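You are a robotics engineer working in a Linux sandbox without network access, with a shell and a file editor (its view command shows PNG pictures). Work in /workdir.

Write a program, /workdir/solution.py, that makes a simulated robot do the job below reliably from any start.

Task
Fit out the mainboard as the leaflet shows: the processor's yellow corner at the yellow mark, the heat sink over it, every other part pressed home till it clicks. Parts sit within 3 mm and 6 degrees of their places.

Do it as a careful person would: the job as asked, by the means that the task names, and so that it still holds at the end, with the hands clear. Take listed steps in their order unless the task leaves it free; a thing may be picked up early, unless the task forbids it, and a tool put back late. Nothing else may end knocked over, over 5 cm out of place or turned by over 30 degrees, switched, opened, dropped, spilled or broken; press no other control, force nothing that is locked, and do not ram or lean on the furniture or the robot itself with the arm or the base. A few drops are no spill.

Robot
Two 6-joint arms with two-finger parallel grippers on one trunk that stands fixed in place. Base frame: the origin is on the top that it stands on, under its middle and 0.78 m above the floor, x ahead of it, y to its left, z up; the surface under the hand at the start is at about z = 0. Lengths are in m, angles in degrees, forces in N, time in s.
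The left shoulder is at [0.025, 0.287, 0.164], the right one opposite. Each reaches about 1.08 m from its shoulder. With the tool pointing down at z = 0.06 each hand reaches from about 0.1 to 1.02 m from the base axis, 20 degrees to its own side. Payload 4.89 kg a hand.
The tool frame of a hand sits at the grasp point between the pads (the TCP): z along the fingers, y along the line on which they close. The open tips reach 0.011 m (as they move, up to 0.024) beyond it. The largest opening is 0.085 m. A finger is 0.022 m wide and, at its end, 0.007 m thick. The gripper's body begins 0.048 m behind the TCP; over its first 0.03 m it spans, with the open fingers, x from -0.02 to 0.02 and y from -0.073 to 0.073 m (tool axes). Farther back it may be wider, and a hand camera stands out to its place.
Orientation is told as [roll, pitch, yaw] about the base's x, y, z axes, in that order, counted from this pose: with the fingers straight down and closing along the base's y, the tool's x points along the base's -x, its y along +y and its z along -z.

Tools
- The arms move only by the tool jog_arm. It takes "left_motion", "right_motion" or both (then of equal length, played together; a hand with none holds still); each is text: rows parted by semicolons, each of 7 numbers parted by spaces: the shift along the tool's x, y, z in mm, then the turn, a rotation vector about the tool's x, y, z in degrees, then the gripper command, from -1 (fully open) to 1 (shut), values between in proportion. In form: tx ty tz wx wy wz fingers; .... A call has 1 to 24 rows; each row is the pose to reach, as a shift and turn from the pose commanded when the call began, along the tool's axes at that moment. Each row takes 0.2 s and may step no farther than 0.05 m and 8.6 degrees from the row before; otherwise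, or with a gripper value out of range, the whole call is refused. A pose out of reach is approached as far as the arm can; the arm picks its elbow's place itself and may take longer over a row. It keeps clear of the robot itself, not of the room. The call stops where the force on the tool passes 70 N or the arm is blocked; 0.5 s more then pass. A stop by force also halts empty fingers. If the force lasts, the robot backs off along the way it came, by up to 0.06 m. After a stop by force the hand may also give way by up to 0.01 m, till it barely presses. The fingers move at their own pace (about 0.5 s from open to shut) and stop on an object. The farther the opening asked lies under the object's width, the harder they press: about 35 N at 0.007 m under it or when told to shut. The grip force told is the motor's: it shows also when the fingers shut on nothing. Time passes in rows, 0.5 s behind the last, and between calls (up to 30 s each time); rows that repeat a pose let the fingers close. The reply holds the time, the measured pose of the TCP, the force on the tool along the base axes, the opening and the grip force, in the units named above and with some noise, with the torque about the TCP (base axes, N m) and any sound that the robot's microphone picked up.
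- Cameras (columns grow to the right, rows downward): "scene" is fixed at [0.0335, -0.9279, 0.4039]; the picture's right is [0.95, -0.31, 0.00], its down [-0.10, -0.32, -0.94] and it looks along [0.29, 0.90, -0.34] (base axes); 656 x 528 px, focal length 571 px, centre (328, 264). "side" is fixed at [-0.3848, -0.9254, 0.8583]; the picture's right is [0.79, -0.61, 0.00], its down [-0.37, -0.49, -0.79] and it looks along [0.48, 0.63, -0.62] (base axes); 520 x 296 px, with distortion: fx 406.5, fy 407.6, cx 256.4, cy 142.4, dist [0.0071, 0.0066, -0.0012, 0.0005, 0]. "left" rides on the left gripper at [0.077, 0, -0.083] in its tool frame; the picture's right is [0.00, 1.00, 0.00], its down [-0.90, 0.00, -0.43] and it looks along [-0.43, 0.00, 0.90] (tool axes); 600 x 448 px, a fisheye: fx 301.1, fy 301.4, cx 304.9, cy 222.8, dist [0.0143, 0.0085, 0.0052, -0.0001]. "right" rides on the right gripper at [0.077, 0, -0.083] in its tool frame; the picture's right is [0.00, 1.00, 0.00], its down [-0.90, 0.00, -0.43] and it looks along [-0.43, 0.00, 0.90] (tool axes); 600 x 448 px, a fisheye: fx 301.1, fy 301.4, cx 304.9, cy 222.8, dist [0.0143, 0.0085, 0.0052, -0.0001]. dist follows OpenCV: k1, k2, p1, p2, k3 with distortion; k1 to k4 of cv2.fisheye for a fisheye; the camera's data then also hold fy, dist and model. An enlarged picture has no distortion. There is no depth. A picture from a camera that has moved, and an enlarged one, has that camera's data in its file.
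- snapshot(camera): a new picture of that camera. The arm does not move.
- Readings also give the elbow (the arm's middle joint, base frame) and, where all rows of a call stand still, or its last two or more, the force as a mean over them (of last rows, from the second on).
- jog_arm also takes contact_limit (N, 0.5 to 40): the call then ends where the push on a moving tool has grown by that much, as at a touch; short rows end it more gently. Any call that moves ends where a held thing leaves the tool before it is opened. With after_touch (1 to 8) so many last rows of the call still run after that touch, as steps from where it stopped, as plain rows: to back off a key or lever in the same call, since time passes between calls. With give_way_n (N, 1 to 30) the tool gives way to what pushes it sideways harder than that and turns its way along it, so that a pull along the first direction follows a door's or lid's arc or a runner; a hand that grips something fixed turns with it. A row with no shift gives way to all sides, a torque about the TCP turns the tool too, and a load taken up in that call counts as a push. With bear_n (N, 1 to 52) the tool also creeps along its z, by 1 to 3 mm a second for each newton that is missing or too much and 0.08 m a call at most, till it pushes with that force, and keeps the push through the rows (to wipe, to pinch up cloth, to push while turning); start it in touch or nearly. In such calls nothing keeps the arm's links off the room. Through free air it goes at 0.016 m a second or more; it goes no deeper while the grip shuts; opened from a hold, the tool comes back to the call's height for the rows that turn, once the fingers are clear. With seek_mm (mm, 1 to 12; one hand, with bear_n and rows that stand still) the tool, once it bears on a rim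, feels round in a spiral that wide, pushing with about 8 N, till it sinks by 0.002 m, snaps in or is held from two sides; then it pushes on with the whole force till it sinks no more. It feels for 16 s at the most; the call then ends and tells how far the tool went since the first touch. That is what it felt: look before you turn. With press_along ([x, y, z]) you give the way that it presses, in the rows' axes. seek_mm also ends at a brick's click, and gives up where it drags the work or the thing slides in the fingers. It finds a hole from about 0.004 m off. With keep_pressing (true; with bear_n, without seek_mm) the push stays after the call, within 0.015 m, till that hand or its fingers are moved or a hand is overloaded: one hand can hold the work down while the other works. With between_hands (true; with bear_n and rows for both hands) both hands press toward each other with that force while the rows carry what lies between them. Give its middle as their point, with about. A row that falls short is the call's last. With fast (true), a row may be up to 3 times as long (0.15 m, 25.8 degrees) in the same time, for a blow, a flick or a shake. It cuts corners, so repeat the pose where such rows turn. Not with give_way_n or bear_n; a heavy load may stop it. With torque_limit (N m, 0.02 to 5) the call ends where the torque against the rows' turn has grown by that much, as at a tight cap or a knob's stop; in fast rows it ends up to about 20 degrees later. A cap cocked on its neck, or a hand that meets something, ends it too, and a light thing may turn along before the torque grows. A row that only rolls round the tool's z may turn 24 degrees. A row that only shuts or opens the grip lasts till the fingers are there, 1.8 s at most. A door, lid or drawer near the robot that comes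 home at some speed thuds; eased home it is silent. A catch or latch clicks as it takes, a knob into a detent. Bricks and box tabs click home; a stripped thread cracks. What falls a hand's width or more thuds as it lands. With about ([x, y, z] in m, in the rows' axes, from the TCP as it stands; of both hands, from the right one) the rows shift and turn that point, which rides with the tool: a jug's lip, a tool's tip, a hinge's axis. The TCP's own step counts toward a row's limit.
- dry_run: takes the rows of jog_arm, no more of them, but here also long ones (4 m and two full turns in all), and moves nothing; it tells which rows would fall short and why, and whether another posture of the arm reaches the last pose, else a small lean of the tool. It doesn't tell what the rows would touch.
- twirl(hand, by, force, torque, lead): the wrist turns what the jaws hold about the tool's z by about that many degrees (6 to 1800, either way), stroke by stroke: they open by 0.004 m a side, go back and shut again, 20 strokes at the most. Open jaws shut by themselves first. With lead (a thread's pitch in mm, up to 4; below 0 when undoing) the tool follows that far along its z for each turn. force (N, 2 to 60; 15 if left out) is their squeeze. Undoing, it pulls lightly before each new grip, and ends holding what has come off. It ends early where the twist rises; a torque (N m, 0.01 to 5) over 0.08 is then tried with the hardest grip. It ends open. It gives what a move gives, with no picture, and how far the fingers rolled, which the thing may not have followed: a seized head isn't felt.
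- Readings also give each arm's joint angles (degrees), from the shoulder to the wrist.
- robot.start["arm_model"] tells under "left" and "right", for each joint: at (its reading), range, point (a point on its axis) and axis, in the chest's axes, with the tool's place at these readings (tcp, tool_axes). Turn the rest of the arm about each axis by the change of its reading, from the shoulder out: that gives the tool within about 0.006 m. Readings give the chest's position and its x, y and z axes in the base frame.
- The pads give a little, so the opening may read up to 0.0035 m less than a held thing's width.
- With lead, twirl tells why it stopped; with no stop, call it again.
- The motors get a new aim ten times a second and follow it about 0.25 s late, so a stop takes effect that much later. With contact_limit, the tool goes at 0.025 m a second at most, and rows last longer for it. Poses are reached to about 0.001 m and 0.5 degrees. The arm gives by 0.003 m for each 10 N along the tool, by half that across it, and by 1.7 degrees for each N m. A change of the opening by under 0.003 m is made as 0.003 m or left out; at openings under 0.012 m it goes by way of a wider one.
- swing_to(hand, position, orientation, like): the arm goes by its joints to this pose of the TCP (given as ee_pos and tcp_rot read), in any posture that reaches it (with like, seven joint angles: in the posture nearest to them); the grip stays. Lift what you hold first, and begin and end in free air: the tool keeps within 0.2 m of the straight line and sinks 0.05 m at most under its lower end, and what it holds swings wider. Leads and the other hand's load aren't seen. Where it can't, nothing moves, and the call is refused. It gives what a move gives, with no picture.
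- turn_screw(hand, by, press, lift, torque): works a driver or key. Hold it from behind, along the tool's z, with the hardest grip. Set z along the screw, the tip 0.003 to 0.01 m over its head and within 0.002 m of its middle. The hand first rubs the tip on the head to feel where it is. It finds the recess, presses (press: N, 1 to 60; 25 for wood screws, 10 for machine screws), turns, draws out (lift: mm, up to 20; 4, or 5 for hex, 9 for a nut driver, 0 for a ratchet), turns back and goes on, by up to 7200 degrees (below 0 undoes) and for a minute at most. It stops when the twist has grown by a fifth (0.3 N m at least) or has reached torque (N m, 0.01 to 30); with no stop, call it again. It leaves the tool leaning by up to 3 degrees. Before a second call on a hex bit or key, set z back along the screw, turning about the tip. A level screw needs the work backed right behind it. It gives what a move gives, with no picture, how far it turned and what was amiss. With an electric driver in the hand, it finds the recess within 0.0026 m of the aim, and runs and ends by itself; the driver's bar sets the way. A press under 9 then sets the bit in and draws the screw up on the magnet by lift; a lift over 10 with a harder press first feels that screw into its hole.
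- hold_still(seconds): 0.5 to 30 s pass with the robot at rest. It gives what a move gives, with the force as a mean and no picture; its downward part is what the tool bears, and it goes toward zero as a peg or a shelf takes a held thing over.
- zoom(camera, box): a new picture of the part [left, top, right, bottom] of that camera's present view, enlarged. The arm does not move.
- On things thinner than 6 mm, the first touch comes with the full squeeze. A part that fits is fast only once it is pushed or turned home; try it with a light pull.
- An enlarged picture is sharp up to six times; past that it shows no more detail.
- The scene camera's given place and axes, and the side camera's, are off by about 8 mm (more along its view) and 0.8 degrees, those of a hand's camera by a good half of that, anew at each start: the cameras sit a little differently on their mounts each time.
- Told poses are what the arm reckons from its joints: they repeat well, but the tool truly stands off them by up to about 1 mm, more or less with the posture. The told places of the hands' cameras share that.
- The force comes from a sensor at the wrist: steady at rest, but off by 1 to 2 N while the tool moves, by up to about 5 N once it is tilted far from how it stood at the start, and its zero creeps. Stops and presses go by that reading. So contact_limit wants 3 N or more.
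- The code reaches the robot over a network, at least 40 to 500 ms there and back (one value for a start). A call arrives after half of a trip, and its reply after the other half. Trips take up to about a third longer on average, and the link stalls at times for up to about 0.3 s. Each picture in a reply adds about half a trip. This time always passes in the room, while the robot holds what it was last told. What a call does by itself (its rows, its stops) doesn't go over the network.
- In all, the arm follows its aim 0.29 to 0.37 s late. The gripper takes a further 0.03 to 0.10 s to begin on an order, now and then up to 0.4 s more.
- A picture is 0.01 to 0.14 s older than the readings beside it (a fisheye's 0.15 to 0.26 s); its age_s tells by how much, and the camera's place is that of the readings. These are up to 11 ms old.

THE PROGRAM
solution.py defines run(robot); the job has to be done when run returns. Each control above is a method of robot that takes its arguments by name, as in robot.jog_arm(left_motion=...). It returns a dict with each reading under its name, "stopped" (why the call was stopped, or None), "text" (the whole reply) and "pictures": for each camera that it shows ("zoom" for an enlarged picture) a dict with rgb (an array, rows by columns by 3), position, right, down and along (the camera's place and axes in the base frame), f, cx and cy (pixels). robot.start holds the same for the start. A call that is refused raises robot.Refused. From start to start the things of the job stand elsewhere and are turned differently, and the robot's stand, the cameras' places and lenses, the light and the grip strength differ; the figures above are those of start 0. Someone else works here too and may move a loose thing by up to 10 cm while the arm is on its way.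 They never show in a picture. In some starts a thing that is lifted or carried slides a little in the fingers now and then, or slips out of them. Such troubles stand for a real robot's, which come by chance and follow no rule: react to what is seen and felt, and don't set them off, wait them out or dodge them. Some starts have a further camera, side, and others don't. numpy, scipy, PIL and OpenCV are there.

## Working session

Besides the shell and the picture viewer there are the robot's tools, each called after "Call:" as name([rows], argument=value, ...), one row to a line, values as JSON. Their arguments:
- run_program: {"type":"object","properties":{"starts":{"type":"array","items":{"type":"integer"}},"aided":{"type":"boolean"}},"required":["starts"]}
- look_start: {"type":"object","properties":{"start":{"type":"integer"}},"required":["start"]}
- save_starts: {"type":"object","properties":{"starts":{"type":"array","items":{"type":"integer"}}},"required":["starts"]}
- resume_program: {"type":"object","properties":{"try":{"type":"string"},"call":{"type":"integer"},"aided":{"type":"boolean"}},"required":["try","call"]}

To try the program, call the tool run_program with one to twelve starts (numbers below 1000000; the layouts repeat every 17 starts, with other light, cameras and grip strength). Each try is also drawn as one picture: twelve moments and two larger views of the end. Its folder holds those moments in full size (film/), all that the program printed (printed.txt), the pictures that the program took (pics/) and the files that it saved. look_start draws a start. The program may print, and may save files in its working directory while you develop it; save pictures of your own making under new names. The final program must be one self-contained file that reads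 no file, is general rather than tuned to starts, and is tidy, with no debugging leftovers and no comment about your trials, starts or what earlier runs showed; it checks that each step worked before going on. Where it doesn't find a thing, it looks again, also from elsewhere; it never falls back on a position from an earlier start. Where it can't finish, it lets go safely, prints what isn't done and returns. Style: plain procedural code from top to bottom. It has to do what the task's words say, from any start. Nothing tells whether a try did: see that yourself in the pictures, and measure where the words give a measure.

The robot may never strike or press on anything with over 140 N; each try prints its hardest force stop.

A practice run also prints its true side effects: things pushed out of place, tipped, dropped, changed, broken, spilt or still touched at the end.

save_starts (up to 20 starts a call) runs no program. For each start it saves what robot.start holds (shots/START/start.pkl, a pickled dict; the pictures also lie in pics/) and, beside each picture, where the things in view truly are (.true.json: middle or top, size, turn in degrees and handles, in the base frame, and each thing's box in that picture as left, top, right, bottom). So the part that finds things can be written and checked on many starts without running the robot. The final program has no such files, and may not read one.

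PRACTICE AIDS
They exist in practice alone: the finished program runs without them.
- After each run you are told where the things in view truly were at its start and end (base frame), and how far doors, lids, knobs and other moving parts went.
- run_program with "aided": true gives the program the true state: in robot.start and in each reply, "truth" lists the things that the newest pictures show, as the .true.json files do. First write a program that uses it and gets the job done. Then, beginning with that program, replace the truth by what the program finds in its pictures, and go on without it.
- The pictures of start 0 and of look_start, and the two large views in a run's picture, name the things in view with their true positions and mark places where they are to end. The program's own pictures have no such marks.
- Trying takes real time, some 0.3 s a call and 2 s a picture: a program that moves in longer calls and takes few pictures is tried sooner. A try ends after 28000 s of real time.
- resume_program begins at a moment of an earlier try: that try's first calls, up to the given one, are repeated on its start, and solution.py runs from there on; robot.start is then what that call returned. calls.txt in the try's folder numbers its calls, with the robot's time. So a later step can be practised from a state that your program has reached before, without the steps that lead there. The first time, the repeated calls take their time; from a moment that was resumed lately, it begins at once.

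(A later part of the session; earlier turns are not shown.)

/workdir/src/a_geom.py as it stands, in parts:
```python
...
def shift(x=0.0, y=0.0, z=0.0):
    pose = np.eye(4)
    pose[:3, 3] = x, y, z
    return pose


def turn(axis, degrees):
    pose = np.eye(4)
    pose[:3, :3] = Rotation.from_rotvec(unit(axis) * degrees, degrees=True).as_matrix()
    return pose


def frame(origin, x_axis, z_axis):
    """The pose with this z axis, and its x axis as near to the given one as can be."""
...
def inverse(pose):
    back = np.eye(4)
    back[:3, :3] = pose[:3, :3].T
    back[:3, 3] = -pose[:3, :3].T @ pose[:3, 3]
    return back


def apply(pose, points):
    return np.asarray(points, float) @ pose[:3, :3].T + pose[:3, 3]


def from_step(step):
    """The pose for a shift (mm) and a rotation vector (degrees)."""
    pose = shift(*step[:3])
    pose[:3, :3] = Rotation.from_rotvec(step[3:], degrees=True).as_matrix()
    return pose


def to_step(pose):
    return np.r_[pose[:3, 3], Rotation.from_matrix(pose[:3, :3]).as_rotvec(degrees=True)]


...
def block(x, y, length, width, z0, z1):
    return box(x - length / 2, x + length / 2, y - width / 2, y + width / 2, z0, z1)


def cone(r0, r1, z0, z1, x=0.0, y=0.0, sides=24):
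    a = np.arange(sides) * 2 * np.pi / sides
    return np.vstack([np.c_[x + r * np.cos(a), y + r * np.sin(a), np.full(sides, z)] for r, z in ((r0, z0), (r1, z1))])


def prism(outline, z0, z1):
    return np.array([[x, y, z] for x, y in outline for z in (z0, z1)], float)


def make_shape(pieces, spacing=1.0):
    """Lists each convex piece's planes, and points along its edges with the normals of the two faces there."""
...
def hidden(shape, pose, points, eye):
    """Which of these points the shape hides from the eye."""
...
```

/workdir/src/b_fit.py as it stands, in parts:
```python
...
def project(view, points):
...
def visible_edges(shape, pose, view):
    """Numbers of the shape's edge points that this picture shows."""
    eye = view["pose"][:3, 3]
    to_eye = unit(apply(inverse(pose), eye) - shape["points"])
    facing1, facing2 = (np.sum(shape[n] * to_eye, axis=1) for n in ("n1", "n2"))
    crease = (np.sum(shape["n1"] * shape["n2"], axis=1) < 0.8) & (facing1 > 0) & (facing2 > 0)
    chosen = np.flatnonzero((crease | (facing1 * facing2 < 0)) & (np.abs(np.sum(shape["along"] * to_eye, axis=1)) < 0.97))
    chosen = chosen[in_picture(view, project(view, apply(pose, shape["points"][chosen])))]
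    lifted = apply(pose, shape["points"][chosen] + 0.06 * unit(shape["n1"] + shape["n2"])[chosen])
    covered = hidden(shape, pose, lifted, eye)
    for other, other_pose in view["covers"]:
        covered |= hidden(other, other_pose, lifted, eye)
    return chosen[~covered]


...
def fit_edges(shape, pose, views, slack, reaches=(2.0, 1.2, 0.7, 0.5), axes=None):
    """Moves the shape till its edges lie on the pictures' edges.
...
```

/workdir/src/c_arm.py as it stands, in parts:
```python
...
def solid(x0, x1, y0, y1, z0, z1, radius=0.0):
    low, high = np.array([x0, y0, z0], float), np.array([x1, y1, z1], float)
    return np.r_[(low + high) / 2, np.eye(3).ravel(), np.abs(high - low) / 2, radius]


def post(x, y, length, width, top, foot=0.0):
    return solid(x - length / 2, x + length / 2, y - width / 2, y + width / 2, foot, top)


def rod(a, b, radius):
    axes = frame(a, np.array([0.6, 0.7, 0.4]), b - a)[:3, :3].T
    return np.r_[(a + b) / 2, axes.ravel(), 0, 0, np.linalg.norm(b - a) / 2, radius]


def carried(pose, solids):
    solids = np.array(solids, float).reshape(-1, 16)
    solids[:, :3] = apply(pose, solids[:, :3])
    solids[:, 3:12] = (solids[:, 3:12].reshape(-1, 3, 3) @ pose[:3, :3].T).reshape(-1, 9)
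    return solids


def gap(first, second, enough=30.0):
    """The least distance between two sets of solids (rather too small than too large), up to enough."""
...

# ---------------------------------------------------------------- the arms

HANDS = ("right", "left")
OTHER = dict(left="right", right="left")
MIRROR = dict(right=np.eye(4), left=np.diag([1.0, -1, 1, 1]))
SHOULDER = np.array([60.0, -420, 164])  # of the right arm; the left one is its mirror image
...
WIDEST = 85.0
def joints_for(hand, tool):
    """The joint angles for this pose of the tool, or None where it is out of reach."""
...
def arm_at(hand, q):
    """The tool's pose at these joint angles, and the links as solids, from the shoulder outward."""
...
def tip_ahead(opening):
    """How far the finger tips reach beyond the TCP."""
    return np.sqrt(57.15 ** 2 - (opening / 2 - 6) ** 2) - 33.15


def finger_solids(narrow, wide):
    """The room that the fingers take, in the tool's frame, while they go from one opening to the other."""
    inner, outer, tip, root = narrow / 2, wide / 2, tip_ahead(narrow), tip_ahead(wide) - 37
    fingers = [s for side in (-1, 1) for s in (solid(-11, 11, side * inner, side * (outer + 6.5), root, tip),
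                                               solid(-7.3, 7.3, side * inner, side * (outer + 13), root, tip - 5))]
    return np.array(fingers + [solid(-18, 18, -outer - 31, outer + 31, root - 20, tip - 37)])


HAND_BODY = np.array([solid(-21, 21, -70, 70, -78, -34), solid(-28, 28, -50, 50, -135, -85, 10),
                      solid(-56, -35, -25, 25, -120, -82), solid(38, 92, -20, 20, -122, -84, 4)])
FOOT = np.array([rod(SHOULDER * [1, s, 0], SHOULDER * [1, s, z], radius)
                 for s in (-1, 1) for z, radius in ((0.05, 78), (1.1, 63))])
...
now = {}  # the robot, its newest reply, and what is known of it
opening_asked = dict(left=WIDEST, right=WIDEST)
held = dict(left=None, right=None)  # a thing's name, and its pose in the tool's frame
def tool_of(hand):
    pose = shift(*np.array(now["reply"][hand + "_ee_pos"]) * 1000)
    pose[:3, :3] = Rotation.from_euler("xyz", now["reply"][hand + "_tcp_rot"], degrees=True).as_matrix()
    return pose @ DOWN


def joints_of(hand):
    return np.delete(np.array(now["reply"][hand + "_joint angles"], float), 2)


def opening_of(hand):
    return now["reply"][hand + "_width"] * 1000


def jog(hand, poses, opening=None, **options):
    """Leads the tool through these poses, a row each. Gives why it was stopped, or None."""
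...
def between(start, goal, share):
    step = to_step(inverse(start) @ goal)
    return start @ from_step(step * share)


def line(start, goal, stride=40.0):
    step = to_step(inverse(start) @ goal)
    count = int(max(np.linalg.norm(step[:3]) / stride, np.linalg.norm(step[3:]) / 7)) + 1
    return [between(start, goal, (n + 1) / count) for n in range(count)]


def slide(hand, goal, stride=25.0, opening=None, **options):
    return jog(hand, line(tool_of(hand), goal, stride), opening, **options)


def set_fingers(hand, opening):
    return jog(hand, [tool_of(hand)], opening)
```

```bash
cd /workdir; cat > src/d_things.py <<'EOF'


# ---------------------------------------------------------------- what the things look like
# A part's frame has its origin in the middle of what it rests on when it is fitted, and z up.
# The board's frame has its origin on the bench under the processor's socket, x toward the regulators' seats.

QUARTERS = [turn(EZ, 90 * n) for n in range(4)]
HALVES = QUARTERS[::2]
CORNERS = [(x, y) for x in (-1, 1) for y in (-1, 1)]


def moved(pose, pieces):
    return [apply(pose, piece) for piece in pieces]


def finned(length, width, height, count):
    return [block(0, 0, length, width, 0, 2.4)] + [block(0, y, length, 1.5, 2.4, height)
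                                                   for y in np.linspace(0.75 - width / 2, width / 2 - 0.75, count)]


def well(x, y, length, width, foot, top, wall, chamfer=1.5):
    """Four walls round a hole, with a chamfer at its mouth."""
    a, b = length / 2, width / 2
    cut = [(0, foot), (0, top), (wall - chamfer, top), (wall, top - chamfer), (wall, foot)]
    return ([np.array([[x + u, y + s * (b - v), z] for u in (-a, a) for v, z in cut]) for s in (-1, 1)]
            + [np.array([[x + s * (a - v), y + u, z] for u in (wall - b, b - wall) for v, z in cut]) for s in (-1, 1)])


def corner_guides(x, y, length, width, foot, top, leg, wall):
    return [box(x + u * length / 2, x + u * (length / 2 - p), y + v * width / 2, y + v * (width / 2 - q), foot, top)
            for u, v in CORNERS for p, q in ((leg, wall), (wall, leg))]


def bounds(pieces):
    return [solid(*np.c_[piece.min(axis=0), piece.max(axis=0)].ravel()) for piece in pieces]


def kind(pieces, solids=None, **more):
    shape = make_shape(pieces, max(0.8, np.ptp(np.vstack(pieces), axis=0).max() / 90))
    low, high = shape["corners"].min(axis=0), shape["corners"].max(axis=0)
    return dict(shape=shape, solids=np.array(bounds(pieces) if solids is None else solids), middle=(low + high) / 2,
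                size=high - low, radius=np.linalg.norm(high - low) / 2, **more)


def card_kind(tab, rear, front, top):
    pieces = [box(-0.8, 0.8, -tab / 2, tab / 2, 0, 9), box(-0.8, 0.8, rear, front, 9, top),
              box(-15, 2.6, front, front + 2, 5, top + 12)]
    return kind(pieces, bounds(pieces + [box(-12, 0, rear + 4, front, 13, top - 6)]), front=front, top=top)


MEMORY_ROWS = (-66, -88, 66, 88)
CAPACITORS = [(-57, y) for y in range(-42, 43, 12)] + [(-140, -50), (-140, 10), (-120, 20), (-120, 30)]
CELL_CLIPS = [piece for n in range(4) for piece in
              moved(shift(-129, -26) @ turn(EZ, 45 + 90 * n), [box(10.4, 13.2, -2.5, 2.5, 12, 20)])]
SEAT_GUIDES = (corner_guides(0, 0, 44.2, 44.2, 17, 20, 10, 2.5) + corner_guides(-115, -80, 39, 39, 12, 18, 7, 2)
               + corner_guides(65, -26, 19.1, 47.1, 12, 18, 7, 2) + corner_guides(65, 26, 19.1, 47.1, 12, 18, 7, 2))
BOARD_FITTINGS = ([block(0, 0, 44.2, 44.2, 12, 16.8), block(-115, -80, 31, 30, 12, 14)]
                  + [block(65, y, 11, 38, 12, 14) for y in (-26, 26)]
                  + [block(-78, y, 6, 7, 12, 24) for y in MEMORY_ROWS]
                  + [cone(2.5, 2.5, 12, 32, 0, y, 12) for y in (-40, 40)] + [cone(8.5, 8.5, 12, 17, -129, -26)])
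BOARD_WELLS = ([(40 * u, 40 * v, 10, 10, 12, 21.4, 2.65) for u, v in CORNERS] + [(-91, -46, 11.6, 11.6, 12, 19, 3.05)]
               + [(-5, y, 139.6, 7.7, 12, 21, 2.8) for y in MEMORY_ROWS]
               + [(-95, 47, 8.2, 91, 12, 22, 3), (-135, 72, 8.2, 41, 12, 22, 3)])
TRAY_SOCKETS = [(100, y) for y in (5, -31, -67, -103, -139)]
HOLDER_WELLS = [(19, -8.5, 8.2, 91, 8, 17, 3), (-19, 5.5, 8.2, 41, 8, 17, 3)]
RACK_WELLS = [(0, y, 139.6, 7.7, 8, 16, 2.8) for y in (-40.5, -13.5, 13.5, 40.5)]
TRAY_WELLS = [(x, y, 10.6, 10.6, 8, 17, 2.9) for x, y in TRAY_SOCKETS]


def fixture_kind(pieces, wells, more_solids=()):
    return kind(pieces + [piece for row in wells for piece in well(*row)],
                bounds(pieces) + [post(*row[:4], row[5]) for row in wells] + list(more_solids))


KINDS = {
    "processor": kind([block(0, 0, 37.5, 37.5, 0, 1.2), block(0, 0, 36.4, 29, 1.2, 4.4),
                       prism([(-17.5, 13.5), (-6, 13.5), (-17.5, 2)], 4.4, 4.5)]),
    "regulator heat sink": kind(finned(14, 42, 24, 11), [post(0, 0, 14, 42, 24)]),
    "chipset heat sink": kind(finned(34, 34, 18, 9), [post(0, 0, 34, 34, 18)]),
    "beeper": kind([cone(7, 7, 0, 12), cone(2.4, 2.4, -4.5, 0), cone(1.6, 2.4, -5.5, -4.5)]),
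    "coin cell": kind([cone(10, 10, 0, 3.2)]),
    "memory stick": kind([block(0, 0, 133, 1.3, 0, 9), box(-66.5, -46.5, -2.6, 2.6, 9, 35.6),
                          box(-46.5, 66.5, -2.6, 2.6, 9, 35.6)]),
    "round heat sink": kind([prism([(u * p, v * q) for u, v in CORNERS for p, q in ((48, 43), (46.5, 46.5), (43, 48))], 0, 3),
                             block(0, 0, 55.8, 55.8, 27, 30), cone(12, 12, 30, 30.1)]
                            + corner_guides(0, 0, 55.8, 55.8, 30, 35, 12, 2.4)
                            + [cone(2.9, 2.9, 3, 3.05, x, y, 12) for x in (-40, 0, 40) for y in (-40, 40)],
                            [post(0, 0, 96, 96, 3), post(0, 0, 55.8, 55.8, 30)]
                            + bounds(corner_guides(0, 0, 55.8, 55.8, 30, 35, 12, 2.4))),
    "push pin": kind([cone(7, 7, 10, 23.2), cone(7, 6.2, 23.2, 24), cone(5.5, 7, 8, 10), cone(5.5, 5.5, 0, 8),
                      cone(2, 2, -7, 0), cone(1.1, 2, -8.5, -7)],
                     [post(0, 0, 14, 14, 24), post(0, 0, 4, 4, 0, -8.5)]),
    "fan": kind([block(0, 0, 50, 50, 0, 15), cone(23, 23, 15, 15.05), cone(9, 9, 15, 15.1)], [post(0, 0, 50, 50, 15)]),
    "blue card": card_kind(84, -68, 78.3, 58),
    "yellow card": card_kind(34, -36, 53, 54),
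    "board": fixture_kind(BOARD_FITTINGS + SEAT_GUIDES + CELL_CLIPS
                          + [block(0, 0, 34, 34, 16.8, 17), cone(4, 4, 17, 17.1, -129, -26, 12),
                             prism([(-34, 34), (-18, 34), (-34, 18)], 12, 12.8)], BOARD_WELLS,
                          [solid(-161, 91, -138, 141, 0, 12), solid(-64, 73, 108, 132, 0, 38),
                           solid(-66, -12, -115, -104, 0, 27), *[post(x, y, 7, 7, 22) for x, y in CAPACITORS],
                           *[post(-5, y, 140, 7, 21) for y in (-99, -77, 77, 99)],
                           *[post(x, y, 26, 26, 17) for x in (-144, 74) for y in (-109, 125)]]),
    "tray": fixture_kind([box(-30, 120, -165, 30, 0, 8), block(0, 0, 24, 24, 8, 15), block(0, -58, 12, 12, 8, 15)], TRAY_WELLS),
    "rack": fixture_kind([block(0, 0, 156, 112, 0, 8)], RACK_WELLS),
    "holder": fixture_kind([block(0, 0, 79, 171, 0, 8)], HOLDER_WELLS),
    "leaflet": kind([apply(turn(EY, 30), box(0, 2, -200, 200, 0, 320))],
                    [*carried(turn(EY, 30), solid(0, 30, -200, 200, 0, 320)), solid(20, 200, -200, 200, 0, 60)]),
}
ROOM = np.array([solid(-150, 1200, -1500, 1200, -50, 0), solid(-45, 45, -45, 45, 0, 130),
                 solid(800, 1500, -1500, 1200, 0, 700), solid(150, 800, -1500, -610, 0, 200), *FOOT])

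things = {}  # by name: kind, pose, and whether it is fitted


def solids_of(name):
    return carried(things[name]["pose"], KINDS[things[name]["kind"]]["solids"])


def middle_of(name):
    return apply(things[name]["pose"], KINDS[things[name]["kind"]]["middle"])


def arm_solids(hand):
    tool = tool_of(hand)
    return np.vstack([arm_at(hand, joints_of(hand))[1], carried(tool, HAND_BODY), carried(tool, finger_solids(0, WIDEST))])


def standing_about(but=()):
    """The solids of the room and of all things that aren't in a hand."""
    but = [*but, *(load[0] for load in held.values() if load)]
    return np.vstack([ROOM] + [solids_of(name) for name in things if name not in but])
EOF
cat > src/e_move.py <<'EOF'


# ---------------------------------------------------------------- getting about

LOW_THINGS = np.array([solid(-150, 1200, -1500, 1200, -50, 30)])  # where things may lie that haven't been seen
PARKED = np.array([[-75, -5, 80, 75, 90, -60], [-150, -5, 80, 75, 90, -60]], float)


def arm_room(hand, tool, around):
    """By how much the arm and the hand's body keep clear of these solids and of each other; below 0 where they don't."""
    q = joints_for(hand, tool)
    if q is None:
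        return -99.0
    links, body = arm_at(hand, q)[1], carried(tool, HAND_BODY)
    return min(gap(body, around) - 5, gap(links[2:], around) - 12, gap(body, links[3:5]) - 5,
               gap(np.vstack([body, links[4:]]), links[:2]) - 10)


def working_end(hand):
    """The fingers and what they hold, as solids in the tool's frame."""
    fingers = finger_solids(*sorted((opening_of(hand), max(opening_of(hand), opening_asked[hand]))))
    if held[hand]:
        return np.vstack([fingers, carried(held[hand][1], KINDS[things[held[hand][0]]["kind"]]["solids"])])
    return fingers


def sweep(hand, start, goal, straight):
    """Poses from start to goal along which the joints turn evenly: on a straight line, or round the arm's base."""
    first, last = joints_for(hand, start), joints_for(hand, goal)
    if first is None or last is None:
        return None
    base = apply(MIRROR[hand], SHOULDER)
    a, b = start[:3, 3] - base, goal[:3, 3] - base
    poses = []
    for share in np.linspace(0, 1, 61):
        pose = arm_at(hand, first + share * (last - first))[0]
        way = a + share * (b - a)
        if not straight:
            way[:2] = (pose[:3, 3] - base)[:2]
        pose[:3, 3] = base + way
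        poses.append(pose)
    return poses


def paced(poses, stride):
    """Rows along this path that start and end gently."""
    steps = [to_step(inverse(a) @ b) for a, b in zip(poses, poses[1:])]
    run = np.cumsum([0] + [max(np.linalg.norm(s[:3]) / stride, np.linalg.norm(s[3:]) / 7.5) + 1e-9 for s in steps])
    marks = np.linspace(0, run[-1], int(run[-1]) + 2)[1:-1] if run[-1] < 2 else np.linspace(0.5, run[-1] - 0.5, int(run[-1]) + 1)
    places = np.interp(marks, run, np.arange(len(poses)))
    return [between(poses[int(n)], poses[int(n) + 1], n % 1) for n in places] + [poses[-1]]


def path_is_clear(hand, poses, around):
    """The working end may begin and end close to things, but has to keep well clear of them on the way."""
    end = working_end(hand)
    own = np.vstack([around, LOW_THINGS])
    spans = [np.abs(to_step(inverse(pose) @ poses[-1])[:3]).sum() for pose in (poses[0], poses[-1])]
    at_ends = [gap(carried(pose, end), own) for pose in (poses[0], poses[-1])]
    least = min(0.0, arm_room(hand, poses[0], around))
    before = joints_for(hand, poses[0])
    for pose in poses:
        q = joints_for(hand, pose)
        if q is None or np.abs(q - before).max() > 25 or arm_room(hand, pose, around) < least:
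            return False
        need = min(12, *(room - 0.5 + 0.3 * np.linalg.norm((pose - at)[:2, 3])
                         for room, at in zip(at_ends, (poses[0], poses[-1]))))
        if gap(carried(pose, end), np.vstack([own, arm_at(hand, q)[1][:2]])) < need:
            return False
        before = q
    return True


def route(hand, goal):
    """Rows that lead the tool to the goal, as low as is safe; None where there is no way."""
    start = tool_of(hand)
    around = np.vstack([standing_about(), arm_solids(OTHER[hand])])
    for height in (0, 70, 100, 140, 190, 260, 340, 420):
        up, over = (shift(z=max(0, height - pose[2, 3])) @ pose for pose in (start, goal))
        for straight in (True, False):
            across = sweep(hand, up, over, straight)
            if across:
                poses = [start, *line(start, up), *across[1:-1], over, *line(over, goal)]
                if path_is_clear(hand, [start] + paced(poses, 15), around):
                    return paced(poses, 45)
    return None


def park(hand, behind=False):
    """Swings an arm out to its own side, or farther round, where it is out of the other one's way."""
    rows = route(hand, arm_at(hand, PARKED[int(behind)])[0])
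    return rows is not None and jog(hand, rows) is None


def travel(hand, goal):
    """Takes the tool to the goal through free air. Gives why it didn't get there, or None."""
    rows = route(hand, goal)
    if rows is None:
        return "no way there"
    stopped = jog(hand, rows)
    miss = to_step(inverse(tool_of(hand)) @ goal)
    return stopped or ("fell short" if np.linalg.norm(miss[:3]) > 5 or np.linalg.norm(miss[3:]) > 3 else None)
EOF
python3 - <<'EOF'
import re
s=open('/workdir/src/b_fit.py').read()
s=s.replace('''    covered = hidden(shape, pose, lifted, eye)
    for other, other_pose in view["covers"]:
        covered |= hidden(other, other_pose, lifted, eye)
    return chosen[~covered]''','''    return chosen[~(hidden(shape, pose, lifted, eye) | behind(view["covers"], lifted, eye))]''')
open('/workdir/src/b_fit.py','w').write(s)
s=open('/workdir/src/c_arm.py').read()
s=s.replace('''# ---------------------------------------------------------------- the arms
''','''def behind(solids, points, eye):
    """Which of these points the solids hide from the eye."""
    if len(solids) == 0 or len(points) == 0:
        return np.zeros(len(points), bool)
    sight = rod(eye, points.mean(axis=0), np.linalg.norm(points - points.mean(axis=0), axis=1).max())
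    nearest = np.clip((solids[:, :3] - sight[:3]) @ sight[9:12], -sight[14], sight[14])[:, None] * sight[9:12] + sight[:3]
    solids = solids[np.linalg.norm(solids[:, :3] - nearest, axis=1) < np.linalg.norm(solids[:, 12:], axis=1) * 1.5 + sight[15]]
    axes, half = solids[:, 3:12].reshape(-1, 3, 3), np.maximum(solids[:, 12:15] + 0.85 * solids[:, 15:] - 0.4, 0)
    origin = np.einsum("nij,nj->ni", axes, eye - solids[:, :3])
    way = ((points - eye) @ axes.reshape(-1, 3).T).reshape(len(points), -1, 3) + 1e-9
    middle, spread = -origin / way, half / np.abs(way)
    enter, leave = (middle - spread).max(axis=2), (middle + spread).min(axis=2)
    return ((enter < leave) & (enter > 0) & (enter < 1)).any(axis=1)


# ---------------------------------------------------------------- the arms
''')
open('/workdir/src/c_arm.py','w').write(s)
EOF
cat > src/f_look.py <<'EOF'


# ---------------------------------------------------------------- looking with a hand's camera

CAMERA = frame([77, 0, -83], EY, np.array([-0.4292, 0, 0.9033]))  # in the tool's frame, as drawn
mount = dict(left=np.eye(4), right=np.eye(4))  # how each camera truly sits, in the frame that it is told to have


def told_pose(picture):
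    return frame(np.array(picture["position"]) * 1000, np.array(picture["right"]), np.array(picture["along"]))


def zoom(hand, points):
    """An enlarged picture that takes in these points."""
    lens = now["robot"].start["pictures"][hand]
    wide = dict(pose=tool_of(hand) @ CAMERA @ mount[hand], f=np.array([lens["f"], lens["fy"]]),
                centre=np.array([lens["cx"], lens["cy"]]), dist=list(lens["dist"]))
    pixels, size = project(wide, points), np.array(lens["rgb"].shape[1::-1])
    half = np.clip(np.ptp(pixels, axis=0).max() / 2, 30, size.min() / 2)
    middle = np.clip((pixels.min(axis=0) + pixels.max(axis=0)) / 2, half, size - half)
    picture = now["robot"].zoom(camera=hand, box=[float(n) for n in (*(middle - half), *(middle + half))])["pictures"]["zoom"]
    return dict(rgb=picture["rgb"], pose=told_pose(picture) @ mount[hand], f=picture["f"], hand=hand, tool=tool_of(hand),
                centre=np.array([picture["cx"], picture["cy"]]) - 0.5, opening=opening_of(hand), covers=[])


def ball(centre, radius):
    return centre + radius * np.vstack([np.eye(3), -np.eye(3)])


def with_covers(view, name):
    """Notes in the view what may stand in front of this thing."""
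    load = held[view["hand"]]
    own = finger_solids(view["opening"], view["opening"])
    if load and load[0] != name:
        own = np.vstack([own, carried(load[1], KINDS[things[load[0]]["kind"]]["solids"])])
    view["covers"] = np.vstack([standing_about([name])[1:], carried(view["tool"], own)])
    return view


def fit_thing(name, views, slack, reaches=(2.0, 1.2, 0.7, 0.5), axes=None):
    thing = things[name]
    return fit_edges(KINDS[thing["kind"]]["shape"], thing["pose"], [with_covers(view, name) for view in views],
                     slack, reaches, axes)
EOF
cat > dbg.py <<'EOF'

# ==== DEV ONLY
import pickle,time,re
np.set_printoptions(suppress=True,precision=2,linewidth=200)
def overlay(view,items,scale=1,gain=1.3):
    im=(255*(view['rgb'][:,:,::-1]/255.)**(1/gain)).astype('u1'); im=cv2.resize(im,None,fx=scale,fy=scale,interpolation=cv2.INTER_CUBIC)
    for it in items:
        shape,pose=it[:2]; col=it[2] if len(it)>2 else (255,0,255)
        for u in project(view,apply(pose,shape['points'][visible_edges(shape,pose,view)])):
            u=(u+.5)*scale-.5; cv2.circle(im,(int(u[0]*16),int(u[1]*16)),12,col,-1,cv2.LINE_AA,4)
    return im
def keep(tag,view,items=()):
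    pickle.dump({k:v for k,v in view.items() if k!='edges'},open(tag+'.pkl','wb')); cv2.imwrite(tag+'.png',overlay(view,items))
def P(T): return to_step(T)
def show(tag,hand,full=False):
    r=now['reply']
    print(f"[{r['clock']:.1f}] {tag}: pos",tool_of(hand)[:3,3],'rot',np.array(r[hand+'_tcp_rot']),'F',np.array(r[hand+'_wrist_force']),'w %.2f g %.1f'%(opening_of(hand),r[hand+'_gripper_force']),'stopped',r.get('stopped'))
    if full: print('   TEXT:',' | '.join(l for l in r['text'].split('\n') if not re.match(r'(left_|right_|chest|clock)',l)))
EOF
cat > mk.sh <<'EOF'
#!/bin/bash
# mk.sh extra...  -> solution.py
cd /workdir; cat src/*.py "$@" > solution.py; python3 -m py_compile solution.py
EOF
chmod +x mk.sh; python3 -c "
import numpy as np
print(np.load('/workdir/cal_left_1.npy').tolist(),np.load('/workdir/cal_right_1.npy').tolist())"; cat runs/007_start1/printed.txt | head -20
```

```text
[-0.0033644555132519966, -0.00024571273546168426, 0.0023916685500670687, -0.00035676186392420174, 0.007047072723905514, -0.011410975054124884] [-0.004607480169965105, -0.002003015553511223, 0.007086171948041775, 0.002807856532891442, 0.017545834333153758, 0.011352388230757798]
```

```bash
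cd /workdir; cat > s1.py <<'EOF'
def setup1(robot):
    now.update(robot=robot,reply=robot.start)
    for h,x in (('left',[-0.0033644555132519966, -0.00024571273546168426, 0.0023916685500670687, -0.00035676186392420174, 0.007047072723905514, -0.011410975054124884]),('right',[-0.004607480169965105, -0.002003015553511223, 0.007086171948041775, 0.002807856532891442, 0.017545834333153758, 0.011352388230757798])):
        mount[h]=from_step(np.r_[np.array(x[:3])*1000,np.degrees(x[3:])])
    def add(n,k,x,y,z,yaw,T=np.eye(4)): things[n]=dict(kind=k or n,pose=shift(x,y,z)@turn(EZ,yaw)@T)
    add('board',0,394.7,0,0,.3); add('tray',0,279.7,-221.3,0,0); add('rack',0,330,243.5,0,-4); add('holder',0,476,280,0,.3); add('leaflet',0,570,60,0,0)
    add('processor',0,279.7,-221.3,15,-.3); add('coin cell',0,280,-279.5,15,0); add('round heat sink',0,480,-250,0,6); add('fan',0,554,-406,0,171)
    add('chipset heat sink',0,149,-237,0,111); add('reg','regulator heat sink',360,-354.8,14.7,134.4,turn(EY,90)@shift(0,0,-12))
    add('reg2','regulator heat sink',378,-187,14,62,turn(EY,71)@shift(0,0,-12))
    add('beeper',0,214,-201,7,0,turn(EY,90)@shift(0,0,-3.5)); add('pin','push pin',373.6,-465.3,7,-43.5,turn(EY,90)@shift(0,0,-8))
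    for k in range(4): add(f'stick{k}','memory stick',330,243.5,8,-4,shift(0,(k-1.5)*27))
    add('blue card',0,419.7,419.7,15.2,13,turn(EY,-90)); add('yellow card',0,195.3,406.5,15.2,204.5,turn(EY,-90))
EOF
cat > e2.py <<'EOF'
def SH(n): return KINDS[things[n]['kind']]['shape']
def grip_at(point,closing,approach,depth,width):
    return frame(np.array(point,float),np.cross(closing,approach),np.array(approach,float))@shift(z=depth-tip_ahead(width))
def xpick(name,hand,point,closing,approach,depth,width,slack=(1.5,1.5,.5,.2,.2,2),wide=10,lift=30):
    for s in (1,-1):
        G=grip_at(point,s*np.array(closing,float),approach,depth,width); T=things[name]['pose']@G
        opening_asked[hand]=min(85,width+wide)
        if arm_room(hand,T,standing_about([name]))>0 and route(hand,T@shift(z=-45)): break
    else: print('NO GRASP',name); return False
    print(name,'travel',travel(hand,T@shift(z=-45)))
    k=KINDS[things[name]['kind']]
    v=zoom(hand,ball(middle_of(name),k['radius']*1.3+3)); p,sc=fit_thing(name,[v],slack,axes=shift(*middle_of(name)))
    print(' refit',P(inverse(things[name]['pose'])@p),sc); keep(name.replace(' ','_')+'_pre',v,[(SH(name),p)]); things[name]['pose']=p; T=p@G
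    slide(hand,T@shift(z=-12)); print(' miss',P(inverse(T@shift(z=-12))@tool_of(hand)))
    slide(hand,T,contact_limit=8); show(' down',hand,1);print(' miss',P(inverse(T)@tool_of(hand)))
    set_fingers(hand,0); show(' shut',hand,1)
    g=inverse(tool_of(hand))@p; g[1,3]+=(inverse(G))[1,3]-g[1,3]
    held[hand]=(name,g)
    slide(hand,shift(z=lift)@tool_of(hand),12); show(' lift',hand,1)
    return True
def xput(name,hand,fixture,seat,syms=(np.eye(4),),press=30,hover=22,after=None,extra=1.0,open_by=6):
    for s in syms:
        S=things[fixture]['pose']@seat@s; T=S@inverse(held[hand][1])
        if route(hand,shift(z=hover)@T): break
    else: print('NO PLACE',name); return False
    print(name,'carry',travel(hand,shift(z=hover)@T)); show(' hover',hand)
    things[name]['pose']=tool_of(hand)@held[hand][1]; k=KINDS[things[name]['kind']]
    v=zoom(hand,ball(middle_of(name),k['radius']*1.2+2)); p,sc=fit_thing(name,[v],(1.5,.2,1.5,.5,3,.5),axes=tool_of(hand)@shift(z=15))
    print(' inhand',P(inverse(things[name]['pose'])@p),sc); keep(name.replace(' ','_')+'_hand',v,[(SH(name),p)])
    if sc>.3: held[hand]=(name,inverse(tool_of(hand))@p)
    v=zoom(hand,ball(S[:3,3],65)); p,sc=fit_thing(fixture,[v],(1.5,1.5,.7,.1,.1,.5),axes=shift(*S[:3,3]))
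    print(' fixture',P(p),sc); keep(name.replace(' ','_')+'_seat',v,[(SH(fixture),p)])
    S=p@seat@s; T=S@inverse(held[hand][1])
    def where(): print('   part in seat frame',P(inverse(S)@tool_of(hand)@held[hand][1]))
    slide(hand,shift(z=12)@T); where(); slide(hand,shift(z=11)@T); where()
    slide(hand,shift(z=-extra)@T,3,contact_limit=5); show(' touch',hand,1); where()
    if press:
        jog(hand,[tool_of(hand)]*4,bear_n=press,press_along=[float(x) for x in tool_of(hand)[:3,:3].T@-EZ]); show(' press',hand,1); where()
    things[name]['pose']=tool_of(hand)@held[hand][1]; held[hand]=None
    set_fingers(hand,opening_of(hand)+open_by); show(' open',hand,1)
    slide(hand,tool_of(hand)@shift(z=-45),15); show(' away',hand,1)
    v=zoom(hand,ball(middle_of(name),k['radius']*1.3+5)); p,sc=fit_thing(name,[v],(1,1,1.5,2,2,2)); keep(name.replace(' ','_')+'_end',v,[(SH(name),p)])
    print(' seen in seat frame',P(inverse(S)@p),sc); things[name]['pose']=p
def run(robot):
    setup1(robot)
    r=robot.dry_run(right_motion='0 0 100 0 0 0 -1; 330 20 200 0 0 0 -1; 400 -100 200 0 0 0 -1'); print({k:v for k,v in r.items() if k!='pictures'})
    print(park('left'))
    h='right'
    if xpick('processor',h,(0,0,4.4),EY,-EZ,2.9,29,wide=14): xput('processor',h,'board',shift(0,0,17),press=0)
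    if xpick('coin cell',h,(0,0,3.2),EY,-EZ,2.5,20): xput('coin cell',h,'board',shift(-129,-26,17),QUARTERS,press=20)
    if xpick('chipset heat sink',h,(0,0,18),EY,-EZ,11,34): xput('chipset heat sink',h,'board',shift(-115,-80,14),HALVES)
    if xpick('round heat sink',h,(0,0,30),EX,-EZ,9,55.8): xput('round heat sink',h,'board',shift(0,0,21.4),HALVES,press=0)
    if xpick('fan',h,(0,0,15),EY,-EZ,9,50): xput('fan',h,'round heat sink',shift(0,0,30),QUARTERS)
    print(park('right'))
    h='left'
    for k,y in ((0,66),(1,88)):
        if xpick(f'stick{k}',h,(0,0,35.6),EY,-EZ,14,5.2): xput(f'stick{k}',h,'board',shift(-5,y,13),open_by=5)
EOF
./mk.sh dbg.py s1.py e2.py
```

```text
(no output)
```

Call:
run_program(starts=[1])

```text
start 1: the program ran to its end; ended at 136 s after 99 calls; force stops 1, the hardest at 70 N; side effects: none; picture: runs/008_start1/film.png
truly, at the start (base frame, m): processor middle [0.28, -0.222, 0.017], turned -90.0 degrees; round heat sink middle [0.48, -0.25, 0.018], turned -84.0 degrees; chipset heat sink middle [0.149, -0.237, 0.009], turned 21.0 degrees; regulator heat sink middle [0.378, -0.187, 0.014], turned -28.0 degrees; regulator heat sink middle [0.361, -0.356, 0.015], turned -135.0 degrees; coin cell middle [0.28, -0.28, 0.017], turned -90.0 degrees; beeper middle [0.214, -0.201, 0.007], turned 176.0 degrees; red memory stick middle [0.333, 0.284, 0.026], turned -94.0 degrees; red memory stick middle [0.331, 0.257, 0.026], turned -94.0 degrees; red memory stick middle [0.329, 0.23, 0.026], turned -94.0 degrees; red memory stick middle [0.327, 0.203, 0.026], turned -94.0 degrees; push pin middle [0.53, -0.039, 0.007], turned 118.0 degrees; push pin middle [0.531, 0.076, 0.007], turned -17.0 degrees;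 push pin middle [0.197, -0.07, 0.007], turned -100.0 degrees; push pin middle [0.374, -0.466, 0.007], turned 137.0 degrees; processor fan middle [0.554, -0.406, 0.008], turned 171.0 degrees
truly, at the end (base frame, m): processor middle [0.395, 0.0, 0.019], turned -90.0 degrees; round heat sink middle [0.396, 0.0, 0.039], turned -91.0 degrees; chipset heat sink middle [0.149, -0.237, 0.009], turned 21.0 degrees; regulator heat sink middle [0.378, -0.187, 0.014], turned -28.0 degrees; regulator heat sink middle [0.361, -0.356, 0.015], turned -135.0 degrees; coin cell middle [0.266, -0.026, 0.02], turned -88.0 degrees; red memory stick middle [0.333, 0.284, 0.026], turned -94.0 degrees; red memory stick middle [0.331, 0.257, 0.026], turned -94.0 degrees; red memory stick middle [0.39, 0.088, 0.032], turned -90.0 degrees; red memory stick middle [0.39, 0.065, 0.032], turned -90.0 degrees; push pin middle [0.53, -0.039, 0.007], turned 118.0 degrees; push pin middle [0.531, 0.076, 0.007], turned -17.0 degrees; push pin middle [0.197, -0.07, 0.007], turned -100.0 degrees; push pin middle [0.374, -0.466, 0.007], turned 137.0 degrees; processor fan middle [0.396, 0.0, 0.059], turned -1.0 degrees; video adapter middle [0.385, 0.416, 0.006], turned -77.0 degrees
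0.34 -0.19  0.09  0.15]
[121.2]  down: pos [328.1 229.9  54. ] rot [ 0.3  0.  -3.5] F [ 1.1 -0.2 -0.3] w 14.80 g 0.1 stopped None
   TEXT: left joints allow a turn about the tool's z of: [180.0, -160.0] | stops so far: 1, the hardest at 70 N
 miss [ 0.5  -0.84 -0.45 -0.19 -0.01 -0.35]
[122.4]  shut: pos [328.1 229.8  54. ] rot [ 0.2  0.  -3.7] F [ 0.8 -1.1  0.2] w 5.20 g 33.8 stopped None
   TEXT: left joints allow a turn about the tool's z of: [180.0, -160.0] | stops so far: 1, the hardest at 70 N
[123.8]  lift: pos [328. 230.  84.] rot [ 0.3  0.1 -3.5] F [ 0.2 -0.7 -1.2] w 5.20 g 33.1 stopped None
   TEXT: left joints allow a turn about the tool's z of: [180.0, -160.0] | stops so far: 1, the hardest at 70 N
stick1 carry None
[126.2]  hover: pos [388.8  87.4  81. ] rot [-0.1  0.   0.5] F [ 0.6  0.  -0.5] w 5.20 g 33.4 stopped None
 inhand [-0.97 -0.11  0.52 -0.22  0.71  0.1 ] 0.5825784231087626
 fixture [395.08   0.2   -0.19   0.    -0.     0.22] 0.7697521717102966
   part in seat frame [-0.55  0.79 11.96 -0.21  0.02 -0.37]
   part in seat frame [ 0.8   0.48 10.97  0.29 -0.18  0.23]
[130.0]  touch: pos [389.3  87.5  67.7] rot [ 0.7 -0.5  0.4] F [-2.9  0.9 -0.6] w 5.20 g 33.9 stopped stopped in row 3 (left hand): the force on the tool changed by as much as was asked; the commanded pose now lies on the row's line, as far along as the tool got
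   TEXT: left joints allow a turn about the tool's z of: [200.0, -140.0] | stops so far: 1, the hardest at 70 N | stopped in row 3 (left hand): the force on the tool changed by as much as was asked; the commanded pose now lies on the row's line, as far along as the tool got
   part in seat frame [-0.52 -0.23  9.47  0.39  0.22  0.13]
[131.6]  press: pos [389.5  87.6  60.1] rot [ 0.5 -0.4  0.3] F [-8.   1.8 20.1] w 5.20 g 32.9 stopped None
   TEXT: left joints allow a turn about the tool's z of: [200.0, -140.0] | heard: snap | stops so far: 1, the hardest at 70 N
   part in seat frame [-0.4  -0.29  1.86  0.19  0.32  0.03]
[134.1]  open: pos [389.5  87.6  60.2] rot [ 0.5 -0.3  0.3] F [0.3 0.2 0.2] w 9.90 g 0.0 stopped None
   TEXT: left joints allow a turn about the tool's z of: [200.0, -140.0] | stops so far: 1, the hardest at 70 N
[135.6]  away: pos [389.8  87.7  97.9] rot [ 0.3 -0.8  0.3] F [ 0.2  0.  -1.1] w 9.90 g 0.0 stopped None
   TEXT: left joints allow a turn about the tool's z of: [200.0, -140.0] | stops so far: 1, the hardest at 70 N
 seen in seat frame [-0.1  -0.23  2.06  0.26  0.66  0.44] 0.7792496518508962
```

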